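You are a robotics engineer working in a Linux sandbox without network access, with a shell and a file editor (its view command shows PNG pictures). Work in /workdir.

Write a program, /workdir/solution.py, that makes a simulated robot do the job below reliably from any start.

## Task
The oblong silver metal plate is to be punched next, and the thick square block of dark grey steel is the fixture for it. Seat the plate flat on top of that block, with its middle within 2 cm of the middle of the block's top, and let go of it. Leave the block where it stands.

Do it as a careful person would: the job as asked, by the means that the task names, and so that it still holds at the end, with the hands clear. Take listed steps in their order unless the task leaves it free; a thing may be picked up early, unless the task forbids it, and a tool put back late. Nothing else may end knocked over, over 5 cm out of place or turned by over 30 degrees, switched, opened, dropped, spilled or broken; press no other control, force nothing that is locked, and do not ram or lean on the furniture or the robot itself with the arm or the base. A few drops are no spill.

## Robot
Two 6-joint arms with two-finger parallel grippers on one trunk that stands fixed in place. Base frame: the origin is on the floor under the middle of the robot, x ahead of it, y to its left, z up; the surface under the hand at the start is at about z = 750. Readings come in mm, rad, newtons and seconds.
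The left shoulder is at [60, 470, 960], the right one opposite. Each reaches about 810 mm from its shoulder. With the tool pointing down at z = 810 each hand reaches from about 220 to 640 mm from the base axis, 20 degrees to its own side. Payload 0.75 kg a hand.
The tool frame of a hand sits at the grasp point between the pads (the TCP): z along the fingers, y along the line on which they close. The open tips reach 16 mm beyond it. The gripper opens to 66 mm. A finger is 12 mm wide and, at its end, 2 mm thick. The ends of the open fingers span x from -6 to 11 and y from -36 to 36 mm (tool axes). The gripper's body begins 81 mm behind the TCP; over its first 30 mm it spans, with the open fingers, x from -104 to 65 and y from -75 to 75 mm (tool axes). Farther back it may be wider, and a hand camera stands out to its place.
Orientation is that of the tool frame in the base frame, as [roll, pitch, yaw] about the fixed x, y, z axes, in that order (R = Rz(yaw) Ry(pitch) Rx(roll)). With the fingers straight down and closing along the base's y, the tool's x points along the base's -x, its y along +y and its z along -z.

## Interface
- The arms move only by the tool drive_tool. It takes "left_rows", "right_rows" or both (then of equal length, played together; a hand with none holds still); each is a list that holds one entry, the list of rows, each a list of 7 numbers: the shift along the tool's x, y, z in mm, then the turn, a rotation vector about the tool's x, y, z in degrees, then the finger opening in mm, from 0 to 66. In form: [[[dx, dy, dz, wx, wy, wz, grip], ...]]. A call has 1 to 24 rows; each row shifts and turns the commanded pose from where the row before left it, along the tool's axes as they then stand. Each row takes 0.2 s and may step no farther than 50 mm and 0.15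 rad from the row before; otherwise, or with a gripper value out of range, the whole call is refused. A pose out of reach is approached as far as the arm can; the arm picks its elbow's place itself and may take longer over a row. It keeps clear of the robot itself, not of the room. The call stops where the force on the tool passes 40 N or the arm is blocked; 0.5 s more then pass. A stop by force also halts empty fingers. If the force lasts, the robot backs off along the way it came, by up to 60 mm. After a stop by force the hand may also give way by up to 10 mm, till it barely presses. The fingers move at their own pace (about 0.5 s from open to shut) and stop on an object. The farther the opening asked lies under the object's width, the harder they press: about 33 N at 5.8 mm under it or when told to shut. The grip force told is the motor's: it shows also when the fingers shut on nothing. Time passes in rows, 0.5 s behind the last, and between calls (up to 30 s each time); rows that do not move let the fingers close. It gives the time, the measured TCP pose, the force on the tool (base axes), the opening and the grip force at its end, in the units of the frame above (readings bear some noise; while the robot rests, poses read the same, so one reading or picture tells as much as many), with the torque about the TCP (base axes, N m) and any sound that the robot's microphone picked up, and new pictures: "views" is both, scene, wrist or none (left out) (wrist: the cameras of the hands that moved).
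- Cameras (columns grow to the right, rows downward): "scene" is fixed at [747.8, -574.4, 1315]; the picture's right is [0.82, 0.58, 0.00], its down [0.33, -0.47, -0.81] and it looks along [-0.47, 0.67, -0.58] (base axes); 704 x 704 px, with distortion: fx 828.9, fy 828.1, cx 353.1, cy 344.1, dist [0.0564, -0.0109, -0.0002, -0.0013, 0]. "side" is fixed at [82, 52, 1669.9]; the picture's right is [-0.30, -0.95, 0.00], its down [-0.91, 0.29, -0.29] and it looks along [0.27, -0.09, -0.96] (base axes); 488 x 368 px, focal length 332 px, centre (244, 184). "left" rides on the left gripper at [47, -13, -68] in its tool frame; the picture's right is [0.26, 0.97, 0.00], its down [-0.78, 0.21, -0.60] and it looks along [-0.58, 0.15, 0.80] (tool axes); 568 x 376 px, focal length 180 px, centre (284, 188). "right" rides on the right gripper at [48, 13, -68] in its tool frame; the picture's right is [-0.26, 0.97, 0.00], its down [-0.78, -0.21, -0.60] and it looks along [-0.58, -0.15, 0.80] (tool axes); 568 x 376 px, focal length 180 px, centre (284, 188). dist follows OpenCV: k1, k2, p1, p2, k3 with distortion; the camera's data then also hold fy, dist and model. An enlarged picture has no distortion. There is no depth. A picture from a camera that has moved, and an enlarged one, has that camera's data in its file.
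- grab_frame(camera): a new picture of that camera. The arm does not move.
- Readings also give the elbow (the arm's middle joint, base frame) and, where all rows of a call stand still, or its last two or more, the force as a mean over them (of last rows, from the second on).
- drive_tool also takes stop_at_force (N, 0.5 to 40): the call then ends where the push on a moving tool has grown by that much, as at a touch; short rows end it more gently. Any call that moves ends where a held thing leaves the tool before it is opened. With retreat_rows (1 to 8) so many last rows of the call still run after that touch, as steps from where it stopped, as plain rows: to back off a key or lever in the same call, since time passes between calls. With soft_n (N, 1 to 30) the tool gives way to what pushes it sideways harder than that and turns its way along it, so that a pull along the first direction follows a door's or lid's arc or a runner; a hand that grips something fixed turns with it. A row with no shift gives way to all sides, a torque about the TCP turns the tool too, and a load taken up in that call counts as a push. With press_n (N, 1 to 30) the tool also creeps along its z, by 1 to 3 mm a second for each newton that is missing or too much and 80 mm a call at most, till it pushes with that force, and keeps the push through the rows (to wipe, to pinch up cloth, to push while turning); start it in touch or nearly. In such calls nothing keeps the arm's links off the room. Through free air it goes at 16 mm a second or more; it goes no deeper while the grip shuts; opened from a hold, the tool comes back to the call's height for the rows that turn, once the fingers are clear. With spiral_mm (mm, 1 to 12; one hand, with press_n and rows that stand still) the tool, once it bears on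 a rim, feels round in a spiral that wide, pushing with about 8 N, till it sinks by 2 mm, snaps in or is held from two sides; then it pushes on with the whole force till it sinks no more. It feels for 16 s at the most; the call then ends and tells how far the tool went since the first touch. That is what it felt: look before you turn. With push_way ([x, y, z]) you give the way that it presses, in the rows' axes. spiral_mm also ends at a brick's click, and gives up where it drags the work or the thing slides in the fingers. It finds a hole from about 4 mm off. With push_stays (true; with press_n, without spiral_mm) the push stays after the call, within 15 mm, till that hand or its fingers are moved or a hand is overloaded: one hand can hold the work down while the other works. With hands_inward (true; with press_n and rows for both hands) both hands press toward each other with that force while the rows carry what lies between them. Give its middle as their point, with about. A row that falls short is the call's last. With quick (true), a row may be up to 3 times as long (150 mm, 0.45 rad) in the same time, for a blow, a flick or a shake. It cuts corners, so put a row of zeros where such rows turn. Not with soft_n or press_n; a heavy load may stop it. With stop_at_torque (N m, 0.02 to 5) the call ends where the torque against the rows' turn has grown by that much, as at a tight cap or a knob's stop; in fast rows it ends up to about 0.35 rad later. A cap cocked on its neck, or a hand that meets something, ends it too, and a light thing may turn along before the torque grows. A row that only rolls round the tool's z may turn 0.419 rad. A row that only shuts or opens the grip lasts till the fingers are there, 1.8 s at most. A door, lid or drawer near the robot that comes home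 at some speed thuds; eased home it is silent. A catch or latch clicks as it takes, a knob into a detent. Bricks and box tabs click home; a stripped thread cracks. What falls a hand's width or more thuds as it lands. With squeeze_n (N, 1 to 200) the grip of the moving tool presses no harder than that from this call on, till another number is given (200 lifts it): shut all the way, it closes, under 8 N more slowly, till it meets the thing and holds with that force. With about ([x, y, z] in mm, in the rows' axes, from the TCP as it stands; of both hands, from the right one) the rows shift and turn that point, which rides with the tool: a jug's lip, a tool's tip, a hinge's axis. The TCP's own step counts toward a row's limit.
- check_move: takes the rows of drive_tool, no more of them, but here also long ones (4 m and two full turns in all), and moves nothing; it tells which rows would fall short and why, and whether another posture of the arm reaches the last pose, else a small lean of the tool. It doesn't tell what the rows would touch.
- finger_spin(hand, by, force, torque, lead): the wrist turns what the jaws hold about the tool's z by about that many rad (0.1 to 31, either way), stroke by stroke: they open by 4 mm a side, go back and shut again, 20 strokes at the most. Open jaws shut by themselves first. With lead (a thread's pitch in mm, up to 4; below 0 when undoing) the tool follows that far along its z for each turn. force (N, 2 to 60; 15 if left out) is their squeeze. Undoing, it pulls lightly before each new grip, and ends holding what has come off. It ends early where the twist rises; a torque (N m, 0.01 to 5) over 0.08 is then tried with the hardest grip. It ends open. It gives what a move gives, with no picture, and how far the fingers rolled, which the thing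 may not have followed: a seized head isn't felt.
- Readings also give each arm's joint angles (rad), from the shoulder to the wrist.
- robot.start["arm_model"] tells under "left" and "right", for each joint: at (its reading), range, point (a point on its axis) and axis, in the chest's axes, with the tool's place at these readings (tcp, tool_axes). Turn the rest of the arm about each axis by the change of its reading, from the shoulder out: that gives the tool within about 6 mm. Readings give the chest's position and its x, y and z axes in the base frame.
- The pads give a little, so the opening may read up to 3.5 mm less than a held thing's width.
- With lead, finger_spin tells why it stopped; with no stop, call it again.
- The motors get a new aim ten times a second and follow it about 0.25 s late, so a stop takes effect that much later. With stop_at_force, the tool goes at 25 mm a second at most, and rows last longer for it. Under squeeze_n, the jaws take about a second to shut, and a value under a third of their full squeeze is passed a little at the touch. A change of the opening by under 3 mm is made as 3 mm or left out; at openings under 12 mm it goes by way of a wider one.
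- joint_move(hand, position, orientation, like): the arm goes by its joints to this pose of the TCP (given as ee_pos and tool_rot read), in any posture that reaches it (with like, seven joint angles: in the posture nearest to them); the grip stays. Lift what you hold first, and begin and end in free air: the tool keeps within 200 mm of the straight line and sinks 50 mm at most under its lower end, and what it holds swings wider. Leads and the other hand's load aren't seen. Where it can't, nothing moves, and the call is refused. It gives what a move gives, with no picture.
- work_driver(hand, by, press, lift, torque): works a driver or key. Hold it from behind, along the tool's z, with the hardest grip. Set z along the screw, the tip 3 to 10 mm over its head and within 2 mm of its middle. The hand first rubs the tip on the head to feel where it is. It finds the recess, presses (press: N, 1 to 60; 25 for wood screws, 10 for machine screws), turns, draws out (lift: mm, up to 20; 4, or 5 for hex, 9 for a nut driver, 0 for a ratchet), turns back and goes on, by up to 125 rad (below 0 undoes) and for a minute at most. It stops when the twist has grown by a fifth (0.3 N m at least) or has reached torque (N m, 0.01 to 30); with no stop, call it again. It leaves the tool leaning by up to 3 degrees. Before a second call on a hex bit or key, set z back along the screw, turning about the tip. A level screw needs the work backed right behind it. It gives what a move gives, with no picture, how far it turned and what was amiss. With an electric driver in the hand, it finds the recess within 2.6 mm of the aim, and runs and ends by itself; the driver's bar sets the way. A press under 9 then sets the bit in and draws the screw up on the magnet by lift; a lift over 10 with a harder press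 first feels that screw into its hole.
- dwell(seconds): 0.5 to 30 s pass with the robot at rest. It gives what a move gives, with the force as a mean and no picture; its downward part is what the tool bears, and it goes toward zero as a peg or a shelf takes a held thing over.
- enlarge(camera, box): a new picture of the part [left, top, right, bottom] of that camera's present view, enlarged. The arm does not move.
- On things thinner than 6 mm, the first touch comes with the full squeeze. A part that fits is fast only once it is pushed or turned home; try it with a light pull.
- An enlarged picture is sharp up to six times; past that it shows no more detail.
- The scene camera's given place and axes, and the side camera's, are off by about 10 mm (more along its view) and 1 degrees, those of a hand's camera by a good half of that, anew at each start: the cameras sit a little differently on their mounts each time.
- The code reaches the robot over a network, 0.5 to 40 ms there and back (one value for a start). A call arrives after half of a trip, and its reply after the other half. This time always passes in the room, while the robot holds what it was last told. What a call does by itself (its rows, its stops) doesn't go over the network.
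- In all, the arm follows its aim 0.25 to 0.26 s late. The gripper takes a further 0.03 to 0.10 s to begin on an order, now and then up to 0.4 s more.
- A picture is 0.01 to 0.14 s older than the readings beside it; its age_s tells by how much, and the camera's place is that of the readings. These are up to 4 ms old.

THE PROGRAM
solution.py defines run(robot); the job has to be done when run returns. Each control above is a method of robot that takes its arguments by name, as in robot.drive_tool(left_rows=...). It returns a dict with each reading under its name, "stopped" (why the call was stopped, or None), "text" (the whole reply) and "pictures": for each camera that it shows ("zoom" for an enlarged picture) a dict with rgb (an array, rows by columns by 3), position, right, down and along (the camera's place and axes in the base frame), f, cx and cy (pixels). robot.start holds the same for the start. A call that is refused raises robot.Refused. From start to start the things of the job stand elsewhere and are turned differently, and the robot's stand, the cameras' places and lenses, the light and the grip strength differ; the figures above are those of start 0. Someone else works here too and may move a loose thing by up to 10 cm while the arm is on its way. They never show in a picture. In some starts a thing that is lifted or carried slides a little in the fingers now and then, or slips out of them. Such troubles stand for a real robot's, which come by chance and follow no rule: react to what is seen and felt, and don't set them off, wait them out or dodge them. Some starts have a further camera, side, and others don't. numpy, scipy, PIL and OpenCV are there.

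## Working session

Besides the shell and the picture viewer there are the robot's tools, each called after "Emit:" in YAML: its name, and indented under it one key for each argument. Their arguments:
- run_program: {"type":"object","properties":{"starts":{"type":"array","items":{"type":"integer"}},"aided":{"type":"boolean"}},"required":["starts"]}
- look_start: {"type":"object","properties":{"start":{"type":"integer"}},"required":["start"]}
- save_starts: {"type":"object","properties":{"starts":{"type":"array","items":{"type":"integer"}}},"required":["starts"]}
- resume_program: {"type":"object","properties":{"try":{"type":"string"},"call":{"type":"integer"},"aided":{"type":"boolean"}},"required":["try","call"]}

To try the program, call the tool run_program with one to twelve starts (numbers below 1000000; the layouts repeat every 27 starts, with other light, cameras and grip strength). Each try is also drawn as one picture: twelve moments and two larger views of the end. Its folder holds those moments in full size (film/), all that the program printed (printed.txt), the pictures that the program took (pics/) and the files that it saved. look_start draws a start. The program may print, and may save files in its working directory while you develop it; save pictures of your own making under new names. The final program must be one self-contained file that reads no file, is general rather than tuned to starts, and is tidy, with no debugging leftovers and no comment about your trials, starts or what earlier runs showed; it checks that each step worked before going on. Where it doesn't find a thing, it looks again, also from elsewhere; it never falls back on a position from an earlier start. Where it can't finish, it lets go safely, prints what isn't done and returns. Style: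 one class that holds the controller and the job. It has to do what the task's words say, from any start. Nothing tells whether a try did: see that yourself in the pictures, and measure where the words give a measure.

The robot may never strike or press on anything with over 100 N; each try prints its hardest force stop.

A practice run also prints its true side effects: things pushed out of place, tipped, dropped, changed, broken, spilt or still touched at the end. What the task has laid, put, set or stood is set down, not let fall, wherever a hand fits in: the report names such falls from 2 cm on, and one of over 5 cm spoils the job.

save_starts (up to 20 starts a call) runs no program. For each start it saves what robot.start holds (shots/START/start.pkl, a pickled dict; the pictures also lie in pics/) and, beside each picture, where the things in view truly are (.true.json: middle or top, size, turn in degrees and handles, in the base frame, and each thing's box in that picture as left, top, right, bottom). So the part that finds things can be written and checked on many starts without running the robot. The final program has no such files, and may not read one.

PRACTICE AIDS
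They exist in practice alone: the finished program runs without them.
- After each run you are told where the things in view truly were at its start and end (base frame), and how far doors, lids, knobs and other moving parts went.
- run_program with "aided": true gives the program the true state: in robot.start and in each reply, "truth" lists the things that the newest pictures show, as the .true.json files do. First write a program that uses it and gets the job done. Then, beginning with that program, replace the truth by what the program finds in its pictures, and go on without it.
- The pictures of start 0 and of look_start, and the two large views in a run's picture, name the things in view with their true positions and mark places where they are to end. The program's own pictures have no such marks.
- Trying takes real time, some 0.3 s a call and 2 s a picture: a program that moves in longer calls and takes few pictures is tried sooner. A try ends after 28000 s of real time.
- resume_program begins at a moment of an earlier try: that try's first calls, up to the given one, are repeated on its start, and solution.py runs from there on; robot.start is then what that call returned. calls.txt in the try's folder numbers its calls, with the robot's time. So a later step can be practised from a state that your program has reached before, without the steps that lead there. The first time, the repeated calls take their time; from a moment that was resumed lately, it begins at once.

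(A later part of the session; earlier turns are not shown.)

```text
truly, at the end (base frame, mm): oblong blank backup plate middle [338.0, 138.0, 770.0], turned -140.0 degrees; punching block seat top [338.0, 138.0, 767.0], turned 40.0 degrees; chip card reader middle [500.0, -516.0, 771.0], turned 180.0 degrees; white charging plug middle [511.0, -435.0, 754.0], turned 90.0 degrees; rubber stamp middle [460.0, -630.0, 790.0], turned -90.0 degrees; laminated guide board middle [507.0, 330.0, 752.0], turned 180.0 degrees; automatic centre punch middle [533.0, 595.0, 758.0], turned 180.0 degrees; teal chip card middle [620.0, -530.0, 753.0], turned 180.0 degrees; blue card tray middle [620.0, -530.0, 756.0], turned 180.0 degrees; white charging lead middle [622.0, -390.0, 753.0]; round power plug middle [509.0, -235.0, 755.0], turned 90.0 degrees; grey plate tray middle [640.0, 535.0, 757.0], turned 180.0 degrees; grey node computer middle [637.0, 342.0, 772.0], turned 178.0 degrees; voucher card middle [615.0, -660.0, 751.0], turned 180.0 degrees; round power lead middle [622.0, -281.0, 753.0]; ink pad middle [463.0, -765.0, 759.0], turned -90.0 degrees
truly, parts that move: wallet on key slides from 0 (shut) to 1 (open) mm: -0 at the start, -0 to -0 on the way, -0 at the end; wallet ok key slides from 0 (shut) to 1 (open) mm: -0 at the start, -0 to -0 on the way, -0 at the end; wallet down key slides from 0 (shut) to 1 (open) mm: -0 at the start, -0 to -0 on the way, -0 at the end; signer select button slides from 0 (shut) to 0 (open) mm: -0 at the start, -0 to -0 on the way, -0 at the end; wallet f key slides from 0 (shut) to 1 (open) mm: -0 at the start, -0 to -0 on the way, -0 at the end; wallet delete key slides from 0 (shut) to 1 (open) mm: -0 at the start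, -0 to -0 on the way, -0 at the end; cased miner fan turns from 0 (shut) to 360 (open) degrees: 0 at the start, 0 to 0 on the way, 0 at the end; touchscreen wallet side button slides from 0 (shut) to 0 (open) mm: -0 at the start, -0 to -0 on the way, -0 at the end
The plate is seated in the block.
calls 130 time 136.8

start 89: the program ran to its end; ended at 155 s after 152 calls; force stops 0; side effects: none; picture: runs/041_start89/film.png
truly, at the start (base frame, mm): oblong blank backup plate middle [583.0, -48.0, 753.0], turned 143.0 degrees; punching block seat top [244.0, 152.0, 767.0], turned -117.0 degrees; ink pad middle [463.0, -765.0, 759.0], turned -90.0 degrees; rubber stamp middle [460.0, -630.0, 790.0], turned -90.0 degrees; sponge middle [340.0, -775.0, 766.0]; ink pad lid middle [537.0, -765.0, 753.0], turned to 180.0 degrees (shut 0.0, open 180.0); laminated guide board middle [507.0, 330.0, 752.0], turned 180.0 degrees; spray bottle trigger middle [210.0, -738.0, 975.0], turned to -0.0 degrees (shut 0.0, open 20.0); spray bottle middle [210.0, -775.0, 885.0], turned -90.0 degrees; grey node computer middle [637.0, 342.0, 772.0], turned 178.0 degrees; voucher card middle [615.0, -660.0, 751.0], turned 180.0 degrees; chip card reader middle [500.0, -516.0, 771.0], turned 180.0 degrees; teal chip card middle [620.0, -530.0, 753.0], turned 180.0 degrees; blue card tray middle [620.0, -530.0, 756.0], turned 180.0 degrees; centre punch tip middle [473.0, 595.0, 758.0], slid to -0.0 (shut 0.0, open 12.0); black computer lid middle [718.0, 230.0, 774.0], turned -180.0 degrees
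truly, at the end (base frame, mm): oblong blank backup plate middle [245.0, 151.0, 770.0], turned -116.0 degrees; punching block seat top [246.0, 151.0, 767.0], turned -116.0 degrees; chip card reader middle [500.0, -516.0, 771.0], turned 180.0 degrees; white charging plug middle [511.0, -435.0, 754.0], turned 90.0 degrees; rubber stamp middle [460.0, -630.0, 790.0], turned -90.0 degrees; laminated guide board middle [507.0, 330.0, 752.0], turned 180.0 degrees; automatic centre punch middle [533.0, 595.0, 758.0], turned 180.0 degrees; spray bottle trigger middle [210.0, -738.0, 975.0], turned to -0.0 degrees (shut 0.0, open 20.0); teal chip card middle [620.0, -530.0, 753.0], turned 180.0 degrees; blue card tray middle [620.0, -530.0, 756.0], turned 180.0 degrees; white charging lead middle [622.0, -390.0, 753.0]; round power plug middle [509.0, -235.0, 755.0], turned 90.0 degrees; grey node computer middle [637.0, 342.0, 772.0], turned 178.0 degrees; grey plate tray middle [640.0, 535.0, 757.0], turned 180.0 degrees; round power lead middle [622.0, -281.0, 753.0]; voucher card middle [615.0, -660.0, 751.0], turned 180.0 degrees
truly, parts that move: ink pad lid turns from 0 (shut) to 180 (open) degrees: 180 at the start, 180 to 180 on the way, 180 at the end; spray bottle trigger turns from 0 (shut) to 20 (open) degrees: -0 at the start, -0 to -0 on the way, -0 at the end; centre punch tip slides from 0 (shut) to 12 (open) mm: -0 at the start, -0 to -0 on the way, -0 at the end; wallet c key slides from 0 (shut) to 1 (open) mm: -0 at the start, -0 to -0 on the way, -0 at the end; wallet three key slides from 0 (shut) to 1 (open) mm: -0 at the start, -0 to -0 on the way, -0 at the end; wallet b key slides from 0 (shut) to 1 (open) mm: -0 at the start, -0 to -0 on the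 way, -0 at the end; wallet seven key slides from 0 (shut) to 1 (open) mm: -0 at the start, -0 to -0 on the way, -0 at the end; wallet on key slides from 0 (shut) to 1 (open) mm: -0 at the start, -0 to -0 on the way, -0 at the end
The plate is seated in the block.
calls 152 time 154.5

start 90: the program ran to its end; ended at 96 s after 101 calls; force stops 0; side effects: none; picture: runs/041_start90/film.png
truly, at the start (base frame, mm): oblong blank backup plate middle [583.0, -148.0, 753.0], turned 143.0 degrees; punching block seat top [352.0, 33.0, 767.0], turned 10.0 degrees; touchscreen wallet side button middle [481.0, -207.0, 757.0], slid to -0.0 (shut 0.0, open 0.0); steel punching block middle [352.0, 33.0, 760.0], turned -80.0 degrees; black touchscreen wallet middle [516.0, -237.0, 756.0], turned -169.0 degrees; orange opening pick middle [527.0, -204.0, 751.0], turned 176.0 degrees; round power plug middle [510.0, -335.0, 755.0], turned 90.0 degrees; red display wedge middle [444.0, -85.0, 759.0], turned -180.0 degrees; laminated guide board middle [507.0, 230.0, 752.0], turned 180.0 degrees; clear usb dongle middle [558.0, -177.0, 755.0], turned 69.0 degrees; handwritten note card middle [595.0, -229.0, 751.0], turned -176.0 degrees; grey node computer middle [637.0, 243.0, 772.0], turned 178.0 degrees; round power lead middle [622.0, -381.0, 753.0]; cased miner middle [640.0, -12.0, 772.0], turned -165.0 degrees; cased miner fan middle [661.0, -5.0, 784.0], turned to 0.0 degrees (shut 0.0, open 360.0); clear keypad wallet middle [684.0, -258.0, 759.0], turned -178.0 degrees
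truly, at the end (base frame, mm): oblong blank backup plate middle [353.0, 34.0, 770.0], turned -169.0 degrees; punching block seat top [352.0, 34.0, 767.0], turned 11.0 degrees; centre punch tip middle [473.0, 495.0, 758.0], slid to -0.0 (shut 0.0, open 12.0); white charging plug middle [511.0, -535.0, 754.0], turned 90.0 degrees; automatic centre punch middle [533.0, 495.0, 758.0], turned 180.0 degrees; chip card reader middle [500.0, -616.0, 771.0], turned -180.0 degrees; round power plug middle [510.0, -335.0, 755.0], turned 90.0 degrees; microfibre cloth middle [316.0, 669.0, 753.0], its own corners [[145.0, 833.0, 753.0], [154.0, 509.0, 754.0], [477.0, 512.0, 754.0], [468.0, 835.0, 755.0]], 100% lying open; white charging lead middle [622.0, -489.0, 753.0]; spare washer middle [609.0, 534.0, 754.0], turned -95.0 degrees; round power lead middle [622.0, -381.0, 753.0]; rubber stamp middle [460.0, -730.0, 790.0], turned -90.0 degrees; grey plate tray middle [640.0, 435.0, 757.0], turned 180.0 degrees; black touchscreen wallet middle [516.0, -237.0, 756.0], turned -169.0 degrees; spare washer middle [640.0, 534.0, 754.0], turned -112.0 degrees; yellow washer tray middle [640.0, 550.0, 757.0], turned -180.0 degrees
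truly, parts that move: touchscreen wallet side button slides from 0 (shut) to 0 (open) mm: -0 at the start, -0 to -0 on the way, -0 at the end; cased miner fan turns from 0 (shut) to 360 (open) degrees: 0 at the start, 0 to 0 on the way, 0 at the end; centre punch tip slides from 0 (shut) to 12 (open) mm: -0 at the start, -0 to -0 on the way, -0 at the end; wallet on key slides from 0 (shut) to 1 (open) mm: -0 at the start, -0 to -0 on the way, -0 at the end; wallet ok key slides from 0 (shut) to 1 (open) mm: -0 at the start, -0 to -0 on the way, -0 at the end; wallet down key slides from 0 (shut) to 1 (open) mm: -0 at the start, -0 to -0 on the way, -0 at the end; wallet f key slides from 0 (shut) to 1 (open) mm: -0 at the start, -0 to -0 on the way, -0 at the end; wallet delete key slides from 0 (shut) to 1 (open) mm: -0 at the start, -0 to -0 on the way, -0 at the end
The plate is seated in the block.
calls 101 time 95.7

start 91: the program ran to its end; ended at 135 s after 146 calls; force stops 0; side effects: none; picture: runs/041_start91/film.png
truly, at the start (base frame, mm): oblong blank backup plate middle [633.0, -148.0, 753.0], turned 143.0 degrees; punching block seat top [357.0, -11.0, 767.0], turned 163.0 degrees; steel punching block middle [357.0, -11.0, 760.0], turned 73.0 degrees; red display wedge middle [494.0, -85.0, 759.0], turned 180.0 degrees; laminated guide board middle [557.0, 230.0, 752.0], turned 180.0 degrees; black touchscreen wallet middle [566.0, -237.0, 756.0], turned -169.0 degrees; round power plug middle [559.0, -335.0, 755.0], turned 90.0 degrees; orange opening pick middle [577.0, -204.0, 751.0], turned 176.0 degrees; clear usb dongle middle [608.0, -177.0, 755.0], turned 68.0 degrees; handwritten note card middle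 [645.0, -229.0, 751.0], turned -176.0 degrees; cased miner middle [690.0, -12.0, 772.0], turned -165.0 degrees; cased miner fan middle [711.0, -6.0, 784.0], turned to 0.0 degrees (shut 0.0, open 360.0); grey node computer middle [687.0, 242.0, 772.0], turned 178.0 degrees; round power lead middle [672.0, -381.0, 753.0]; signer select button middle [709.0, -139.0, 769.0], slid to -0.0 (shut 0.0, open 0.0); black computer lid middle [768.0, 130.0, 774.0], turned -180.0 degrees
truly, at the end (base frame, mm): oblong blank backup plate middle [360.0, -9.0, 770.0], turned 164.0 degrees; punching block seat top [360.0, -9.0, 767.0], turned 164.0 degrees; white charging plug middle [561.0, -535.0, 754.0], turned 90.0 degrees; chip card reader middle [550.0, -616.0, 771.0], turned 180.0 degrees; automatic centre punch middle [583.0, 495.0, 758.0], turned 180.0 degrees; round power plug middle [559.0, -335.0, 755.0], turned 90.0 degrees; microfibre cloth middle [366.0, 669.0, 753.0], its own corners [[195.0, 833.0, 753.0], [204.0, 509.0, 754.0], [527.0, 512.0, 754.0], [518.0, 835.0, 755.0]], 100% lying open; rubber stamp middle [510.0, -730.0, 790.0], turned -90.0 degrees; white charging lead middle [672.0, -490.0, 753.0]; black touchscreen wallet middle [566.0, -237.0, 756.0], turned -169.0 degrees; round power lead middle [672.0, -381.0, 753.0]; laminated guide board middle [557.0, 230.0, 752.0], turned 180.0 degrees; grey plate tray middle [690.0, 435.0, 757.0], turned 180.0 degrees; spare washer middle [690.0, 534.0, 754.0], turned -112.0 degrees; yellow washer tray middle [690.0, 550.0, 757.0], turned 180.0 degrees; teal chip card middle [670.0, -630.0, 753.0], turned 180.0 degrees
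truly, parts that move: cased miner fan turns from 0 (shut) to 360 (open) degrees: 0 at the start, 0 to 0 on the way, 0 at the end; signer select button slides from 0 (shut) to 0 (open) mm: -0 at the start, -0 to -0 on the way, -0 at the end; wallet on key slides from 0 (shut) to 1 (open) mm: -0 at the start, -0 to -0 on the way, -0 at the end; wallet ok key slides from 0 (shut) to 1 (open) mm: -0 at the start, -0 to -0 on the way, -0 at the end; wallet down key slides from 0 (shut) to 1 (open) mm: -0 at the start, -0 to -0 on the way, -0 at the end; wallet f key slides from 0 (shut) to 1 (open) mm: -0 at the start, -0 to -0 on the way, -0 at the end; wallet delete key slides from 0 (shut) to 1 (open) mm: -0 at the start, -0 to -0 on the way, -0 at the end; wallet up key slides from 0 (shut) to 1 (open) mm: -0 at the start, -0 to -0 on the way, -0 at the end
Setback: the arm was stopped: stopped in row 1 (right hand): the held thing left the tool; the commanded pose is now the measured one.
The plate is seated in the block.
calls 146 time 135.4

start 92: the program ran to its end; ended at 96 s after 102 calls; force stops 0; side effects: none; picture: runs/041_start92/film.png
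truly, at the start (base frame, mm): oblong blank backup plate middle [583.0, -148.0, 753.0], turned 143.0 degrees; punching block seat top [267.0, 12.0, 767.0], turned -56.0 degrees; touchscreen wallet side button middle [481.0, -207.0, 757.0], slid to -0.0 (shut 0.0, open 0.0); red display wedge middle [444.0, -85.0, 759.0], turned 180.0 degrees; black touchscreen wallet middle [516.0, -237.0, 756.0], turned -169.0 degrees; orange opening pick middle [527.0, -204.0, 751.0], turned 176.0 degrees; laminated guide board middle [507.0, 230.0, 752.0], turned 180.0 degrees; steel punching block middle [267.0, 12.0, 760.0], turned -146.0 degrees; clear usb dongle middle [558.0, -177.0, 755.0], turned 68.0 degrees; round power plug middle [509.0, -335.0, 755.0], turned 90.0 degrees; handwritten note card middle [595.0, -229.0, 751.0], turned -176.0 degrees; cased miner reset button middle [606.0, -50.0, 778.0], slid to -0.0 (shut 0.0, open 1.0); grey node computer middle [637.0, 242.0, 772.0], turned 178.0 degrees; cased miner page button middle [623.0, -45.0, 778.0], slid to -0.0 (shut 0.0, open 1.0); cased miner middle [640.0, -12.0, 772.0], turned -165.0 degrees; cased miner fan middle [661.0, -6.0, 784.0], turned to 0.0 degrees (shut 0.0, open 360.0)
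truly, at the end (base frame, mm): oblong blank backup plate middle [267.0, 14.0, 770.0], turned -146.0 degrees; punching block seat top [267.0, 14.0, 767.0], turned -56.0 degrees; centre punch tip middle [473.0, 495.0, 758.0], slid to -0.0 (shut 0.0, open 12.0); automatic centre punch middle [533.0, 495.0, 758.0], turned 180.0 degrees; white charging plug middle [511.0, -535.0, 754.0], turned 90.0 degrees; chip card reader middle [500.0, -616.0, 771.0], turned 180.0 degrees; round power plug middle [509.0, -335.0, 755.0], turned 90.0 degrees; microfibre cloth middle [316.0, 669.0, 753.0], its own corners [[145.0, 833.0, 753.0], [154.0, 509.0, 754.0], [477.0, 512.0, 754.0], [468.0, 835.0, 755.0]], 100% lying open; spare washer middle [609.0, 534.0, 754.0], turned -95.0 degrees; white charging lead middle [622.0, -490.0, 753.0]; grey plate tray middle [640.0, 435.0, 757.0], turned 180.0 degrees; round power lead middle [622.0, -381.0, 753.0]; spare washer middle [640.0, 534.0, 754.0], turned -112.0 degrees; rubber stamp middle [460.0, -730.0, 790.0], turned -90.0 degrees; yellow washer tray middle [640.0, 550.0, 757.0], turned 180.0 degrees; black touchscreen wallet middle [516.0, -237.0, 756.0], turned -169.0 degrees
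truly, parts that move: touchscreen wallet side button slides from 0 (shut) to 0 (open) mm: -0 at the start, -0 to -0 on the way, -0 at the end; cased miner reset button slides from 0 (shut) to 1 (open) mm: -0 at the start, -0 to -0 on the way, -0 at the end; cased miner page button slides from 0 (shut) to 1 (open) mm: -0 at the start, -0 to -0 on the way, -0 at the end; cased miner fan turns from 0 (shut) to 360 (open) degrees: 0 at the start, 0 to 0 on the way, 0 at the end; centre punch tip slides from 0 (shut) to 12 (open) mm: -0 at the start, -0 to -0 on the way, -0 at the end; signer select button slides from 0 (shut) to 0 (open) mm: -0 at the start, -0 to -0 on the way, -0 at the end; wallet on key slides from 0 (shut) to 1 (open) mm: -0 at the start, -0 to -0 on the way, -0 at the end; wallet ok key slides from 0 (shut) to 1 (open) mm: -0 at the start, -0 to -0 on the way, -0 at the end
The plate is seated in the block.
calls 102 time 96.4

start 93: the program ran to its end; ended at 102 s after 105 calls; force stops 0; side effects: none; picture: runs/041_start93/film.png
truly, at the start (base frame, mm): oblong blank backup plate middle [583.0, -198.0, 753.0], turned 143.0 degrees; punching block seat top [294.0, 79.0, 767.0], turned 60.0 degrees; steel punching block middle [294.0, 79.0, 760.0], turned -30.0 degrees; laminated guide board middle [507.0, 180.0, 752.0], turned 180.0 degrees; red display wedge middle [444.0, -135.0, 759.0], turned -180.0 degrees; touchscreen wallet side button middle [481.0, -257.0, 757.0], slid to -0.0 (shut 0.0, open 0.0); black touchscreen wallet middle [516.0, -287.0, 756.0], turned -169.0 degrees; orange opening pick middle [527.0, -254.0, 751.0], turned 176.0 degrees; clear usb dongle middle [558.0, -227.0, 755.0],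 turned 69.0 degrees; round power plug middle [510.0, -385.0, 755.0], turned 90.0 degrees; grey node computer middle [637.0, 193.0, 772.0], turned 178.0 degrees; handwritten note card middle [595.0, -279.0, 751.0], turned -176.0 degrees; signer select button middle [659.0, -188.0, 769.0], slid to -0.0 (shut 0.0, open 0.0); cased miner middle [640.0, -62.0, 772.0], turned -165.0 degrees; cased miner fan middle [661.0, -55.0, 784.0], turned to 0.0 degrees (shut 0.0, open 360.0); wallet on key middle [669.0, -278.0, 766.0], slid to -0.0 (shut 0.0, open 1.0)
truly, at the end (base frame, mm): oblong blank backup plate middle [296.0, 82.0, 770.0], turned 150.0 degrees; punching block seat top [296.0, 82.0, 767.0], turned 60.0 degrees; round power plug middle [510.0, -385.0, 755.0], turned 90.0 degrees; automatic centre punch middle [533.0, 445.0, 758.0], turned 180.0 degrees; white charging plug middle [511.0, -585.0, 754.0], turned 90.0 degrees; microfibre cloth middle [316.0, 619.0, 753.0], its own corners [[145.0, 783.0, 753.0], [154.0, 459.0, 754.0], [477.0, 462.0, 754.0], [468.0, 785.0, 755.0]], 100% lying open; black touchscreen wallet middle [516.0, -287.0, 756.0], turned -169.0 degrees; chip card reader middle [500.0, -666.0, 771.0], turned -180.0 degrees; spare washer middle [609.0, 484.0, 754.0], turned -95.0 degrees; touchscreen wallet side button middle [481.0, -257.0, 757.0], slid to -0.0 (shut 0.0, open 0.0); spare washer middle [609.0, 516.0, 754.0], turned -146.0 degrees; round power lead middle [622.0, -431.0, 753.0]; white charging lead middle [622.0, -539.0, 753.0]; spare washer middle [640.0, 484.0, 754.0], turned -112.0 degrees; orange opening pick middle [527.0, -254.0, 751.0], turned 176.0 degrees; yellow washer tray middle [640.0, 500.0, 757.0], turned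 -180.0 degrees
truly, parts that move: touchscreen wallet side button slides from 0 (shut) to 0 (open) mm: -0 at the start, -0 to -0 on the way, -0 at the end; signer select button slides from 0 (shut) to 0 (open) mm: -0 at the start, -0 to -0 on the way, -0 at the end; cased miner fan turns from 0 (shut) to 360 (open) degrees: 0 at the start, 0 to 0 on the way, 0 at the end; wallet on key slides from 0 (shut) to 1 (open) mm: -0 at the start, -0 to -0 on the way, -0 at the end; wallet ok key slides from 0 (shut) to 1 (open) mm: -0 at the start, -0 to -0 on the way, -0 at the end; wallet f key slides from 0 (shut) to 1 (open) mm: -0 at the start, -0 to -0 on the way, -0 at the end; wallet down key slides from 0 (shut) to 1 (open) mm: -0 at the start, -0 to -0 on the way, -0 at the end; wallet delete key slides from 0 (shut) to 1 (open) mm: -0 at the start, -0 to -0 on the way, -0 at the end
The plate is seated in the block.
calls 105 time 101.6

start 94: the program ran to its end; ended at 212 s after 211 calls; force stops 0; side effects: none; picture: runs/041_start94/film.png
truly, at the start (base frame, mm): oblong blank backup plate middle [583.0, -98.0, 753.0], turned 143.0 degrees; punching block seat top [344.0, 147.0, 767.0], turned 44.0 degrees; laminated guide board middle [507.0, 280.0, 752.0], turned 180.0 degrees; steel punching block middle [344.0, 147.0, 760.0], turned -46.0 degrees; grey node computer middle [637.0, 292.0, 772.0], turned 178.0 degrees; red display wedge middle [444.0, -35.0, 759.0], turned 180.0 degrees; centre punch tip middle [473.0, 545.0, 758.0], slid to -0.0 (shut 0.0, open 12.0); black computer lid middle [718.0, 180.0, 774.0], turned -180.0 degrees; cased miner fan middle [661.0, 44.0, 784.0], turned to 0.0 degrees (shut 0.0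, open 360.0); cased miner middle [640.0, 38.0, 772.0], turned -165.0 degrees; black mini computer middle [718.0, 180.0, 762.0], turned -180.0 degrees; automatic centre punch middle [533.0, 545.0, 758.0], turned 180.0 degrees; grey plate tray middle [640.0, 485.0, 757.0], turned 180.0 degrees; black touchscreen wallet middle [516.0, -187.0, 756.0], turned -169.0 degrees; orange opening pick middle [527.0, -154.0, 751.0], turned 176.0 degrees; white computer lid middle [770.0, 273.0, 774.0], turned -177.0 degrees
truly, at the end (base frame, mm): oblong blank backup plate middle [345.0, 147.0, 770.0], turned -136.0 degrees; punching block seat top [344.0, 147.0, 767.0], turned 44.0 degrees; white charging plug middle [511.0, -485.0, 754.0], turned 90.0 degrees; chip card reader middle [500.0, -566.0, 771.0], turned 180.0 degrees; automatic centre punch middle [533.0, 545.0, 758.0], turned 180.0 degrees; rubber stamp middle [460.0, -680.0, 790.0], turned -90.0 degrees; round power plug middle [509.0, -285.0, 755.0], turned 90.0 degrees; laminated guide board middle [507.0, 280.0, 752.0], turned 180.0 degrees; white charging lead middle [622.0, -440.0, 753.0]; spare washer middle [609.0, 584.0, 754.0], turned -95.0 degrees; teal chip card middle [620.0, -580.0, 753.0], turned 180.0 degrees; blue card tray middle [620.0, -580.0, 756.0], turned 180.0 degrees; grey plate tray middle [640.0, 485.0, 757.0], turned 180.0 degrees; round power lead middle [622.0, -331.0, 753.0]; spare washer middle [640.0, 584.0, 754.0], turned -112.0 degrees; spray bottle trigger middle [210.0, -788.0, 975.0], turned to -0.0 degrees (shut 0.0, open 20.0)
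truly, parts that move: centre punch tip slides from 0 (shut) to 12 (open) mm: -0 at the start, -0 to -0 on the way, -0 at the end; cased miner fan turns from 0 (shut) to 360 (open) degrees: 0 at the start, 0 to 0 on the way, 0 at the end; cased miner reset button slides from 0 (shut) to 1 (open) mm: -0 at the start, -0 to -0 on the way, -0 at the end; cased miner page button slides from 0 (shut) to 1 (open) mm: -0 at the start, -0 to -0 on the way, -0 at the end; touchscreen wallet side button slides from 0 (shut) to 0 (open) mm: -0 at the start, -0 to -0 on the way, -0 at the end; wallet on key slides from 0 (shut) to 1 (open) mm: -0 at the start, -0 to -0 on the way, -0 at the end; wallet ok key slides from 0 (shut) to 1 (open) mm: -0 at the start, -0 to -0 on the way, -0 at the end; wallet down key slides from 0 (shut) to 1 (open) mm: -0 at the start, -0 to -0 on the way, -0 at the end
Setback: the arm was stopped: stopped in row 9 (right hand): the held thing left the tool; the commanded pose is now the measured one.
Setback: the arm was stopped: stopped in row 1 (right hand): the held thing left the tool; the commanded pose is now the measured one.
The plate is seated in the block.
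calls 211 time 211.6

start 95: the program ran to its end; ended at 100 s after 100 calls; force stops 0; side effects: none; picture: runs/041_start95/film.png
truly, at the start (base frame, mm): oblong blank backup plate middle [633.0, -148.0, 753.0], turned 143.0 degrees; punching block seat top [273.0, -3.0, 767.0], turned -43.0 degrees; touchscreen wallet side button middle [531.0, -207.0, 757.0], slid to -0.0 (shut 0.0, open 0.0); red display wedge middle [494.0, -85.0, 759.0], turned 180.0 degrees; steel punching block middle [273.0, -3.0, 760.0], turned -133.0 degrees; black touchscreen wallet middle [566.0, -237.0, 756.0], turned -169.0 degrees; orange opening pick middle [577.0, -204.0, 751.0], turned 176.0 degrees; round power plug middle [559.0, -335.0, 755.0], turned 90.0 degrees; clear usb dongle middle [608.0, -177.0, 755.0], turned 68.0 degrees; laminated guide board middle [557.0, 230.0, 752.0], turned 180.0 degrees; handwritten note card middle [645.0, -229.0, 751.0], turned -176.0 degrees; signer select button middle [709.0, -139.0, 769.0], slid to -0.0 (shut 0.0, open 0.0); wallet on key middle [719.0, -229.0, 766.0], slid to -0.0 (shut 0.0, open 1.0); wallet ok key middle [720.0, -239.0, 766.0], slid to -0.0 (shut 0.0, open 1.0); wallet down key middle [720.0, -250.0, 766.0], slid to -0.0 (shut 0.0, open 1.0); round power lead middle [672.0, -381.0, 753.0]
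truly, at the end (base frame, mm): oblong blank backup plate middle [273.0, -1.0, 770.0], turned -133.0 degrees; punching block seat top [273.0, -2.0, 767.0], turned -43.0 degrees; white charging plug middle [561.0, -535.0, 754.0], turned 90.0 degrees; automatic centre punch middle [583.0, 495.0, 758.0], turned 180.0 degrees; chip card reader middle [550.0, -616.0, 771.0], turned 180.0 degrees; microfibre cloth middle [366.0, 669.0, 753.0], its own corners [[195.0, 833.0, 753.0], [204.0, 509.0, 754.0], [527.0, 512.0, 754.0], [518.0, 835.0, 755.0]], 100% lying open; round power plug middle [559.0, -335.0, 755.0], turned 90.0 degrees; rubber stamp middle [510.0, -730.0, 790.0], turned -90.0 degrees; white charging lead middle [672.0, -490.0, 753.0]; black touchscreen wallet middle [566.0, -237.0, 756.0], turned -169.0 degrees; round power lead middle [672.0, -381.0, 753.0]; laminated guide board middle [557.0, 230.0, 752.0], turned 180.0 degrees; touchscreen wallet side button middle [531.0, -207.0, 757.0], slid to -0.0 (shut 0.0, open 0.0); grey plate tray middle [690.0, 435.0, 757.0], turned 180.0 degrees; teal chip card middle [670.0, -630.0, 753.0], turned 180.0 degrees; blue card tray middle [670.0, -630.0, 756.0], turned 180.0 degrees
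truly, parts that move: touchscreen wallet side button slides from 0 (shut) to 0 (open) mm: -0 at the start, -0 to -0 on the way, -0 at the end; signer select button slides from 0 (shut) to 0 (open) mm: -0 at the start, -0 to -0 on the way, -0 at the end; wallet on key slides from 0 (shut) to 1 (open) mm: -0 at the start, -0 to -0 on the way, -0 at the end; wallet ok key slides from 0 (shut) to 1 (open) mm: -0 at the start, -0 to -0 on the way, -0 at the end; wallet down key slides from 0 (shut) to 1 (open) mm: -0 at the start, -0 to -0 on the way, -0 at the end; wallet f key slides from 0 (shut) to 1 (open) mm: -0 at the start, -0 to -0 on the way, -0 at the end; wallet delete key slides from 0 (shut) to 1 (open) mm: -0 at the start, -0 to -0 on the way, -0 at the end; wallet up key slides from 0 (shut) to 1 (open) mm: -0 at the start, -0 to -0 on the way, -0 at the end
The plate is seated in the block.
calls 100 time 99.6

start 96: the program ran to its end; ended at 155 s after 150 calls; force stops 0; side effects: none; picture: runs/041_start96/film.png
truly, at the start (base frame, mm): oblong blank backup plate middle [583.0, -98.0, 753.0], turned 143.0 degrees; punching block seat top [242.0, 86.0, 767.0], turned 37.0 degrees; steel punching block middle [242.0, 86.0, 760.0], turned -53.0 degrees; touchscreen wallet side button middle [481.0, -157.0, 757.0], slid to -0.0 (shut 0.0, open 0.0); black touchscreen wallet middle [516.0, -187.0, 756.0], turned -169.0 degrees; round power plug middle [510.0, -285.0, 755.0], turned 90.0 degrees; orange opening pick middle [527.0, -154.0, 751.0], turned 176.0 degrees; clear usb dongle middle [558.0, -127.0, 755.0], turned 69.0 degrees; red display wedge middle [444.0, -35.0, 759.0], turned -180.0 degrees; handwritten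 note card middle [595.0, -179.0, 751.0], turned -176.0 degrees; round power lead middle [622.0, -331.0, 753.0]; laminated guide board middle [507.0, 280.0, 752.0], turned 180.0 degrees; wallet down key middle [670.0, -199.0, 766.0], slid to -0.0 (shut 0.0, open 1.0); wallet ok key middle [670.0, -189.0, 766.0], slid to -0.0 (shut 0.0, open 1.0); wallet on key middle [669.0, -178.0, 766.0], slid to -0.0 (shut 0.0, open 1.0); wallet up key middle [681.0, -199.0, 766.0], slid to -0.0 (shut 0.0, open 1.0)
truly, at the end (base frame, mm): oblong blank backup plate middle [242.0, 86.0, 770.0], turned 127.0 degrees; punching block seat top [242.0, 86.0, 767.0], turned 37.0 degrees; white charging plug middle [511.0, -485.0, 754.0], turned 90.0 degrees; chip card reader middle [500.0, -566.0, 771.0], turned -180.0 degrees; rubber stamp middle [460.0, -680.0, 790.0], turned -90.0 degrees; round power plug middle [510.0, -285.0, 755.0], turned 90.0 degrees; white charging lead middle [622.0, -439.0, 753.0]; teal chip card middle [620.0, -580.0, 753.0], turned 180.0 degrees; blue card tray middle [620.0, -580.0, 756.0], turned -180.0 degrees; laminated guide board middle [507.0, 280.0, 752.0], turned 180.0 degrees; round power lead middle [622.0, -331.0, 753.0]; microfibre cloth middle [316.0, 719.0, 753.0], its own corners [[145.0, 883.0, 753.0], [154.0, 559.0, 754.0], [477.0, 562.0, 754.0], [468.0, 885.0, 755.0]], 100% lying open; spray bottle trigger middle [210.0, -788.0, 975.0], turned to -0.0 degrees (shut 0.0, open 20.0); grey node computer middle [637.0, 293.0, 772.0], turned 178.0 degrees; black touchscreen wallet middle [516.0, -187.0, 756.0], turned -169.0 degrees; voucher card middle [615.0, -710.0, 751.0], turned -180.0 degrees
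truly, parts that move: touchscreen wallet side button slides from 0 (shut) to 0 (open) mm: -0 at the start, -0 to -0 on the way, -0 at the end; wallet down key slides from 0 (shut) to 1 (open) mm: -0 at the start, -0 to -0 on the way, -0 at the end; wallet ok key slides from 0 (shut) to 1 (open) mm: -0 at the start, -0 to -0 on the way, -0 at the end; wallet on key slides from 0 (shut) to 1 (open) mm: -0 at the start, -0 to -0 on the way, -0 at the end; wallet up key slides from 0 (shut) to 1 (open) mm: -0 at the start, -0 to -0 on the way, -0 at the end; wallet f key slides from 0 (shut) to 1 (open) mm: -0 at the start, -0 to -0 on the way, -0 at the end; wallet delete key slides from 0 (shut) to 1 (open) mm: -0 at the start, -0 to -0 on the way, -0 at the end; wallet e key slides from 0 (shut) to 1 (open) mm: -0 at the start, -0 to -0 on the way, -0 at the end
Setback: the arm was stopped: stopped in row 6 (right hand): the held thing left the tool; the commanded pose is now the measured one.
Setback: the arm was stopped: stopped in row 11 (right hand): the held thing left the tool; the commanded pose is now the measured one.
The plate is seated in the block.
calls 150 time 154.7
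```

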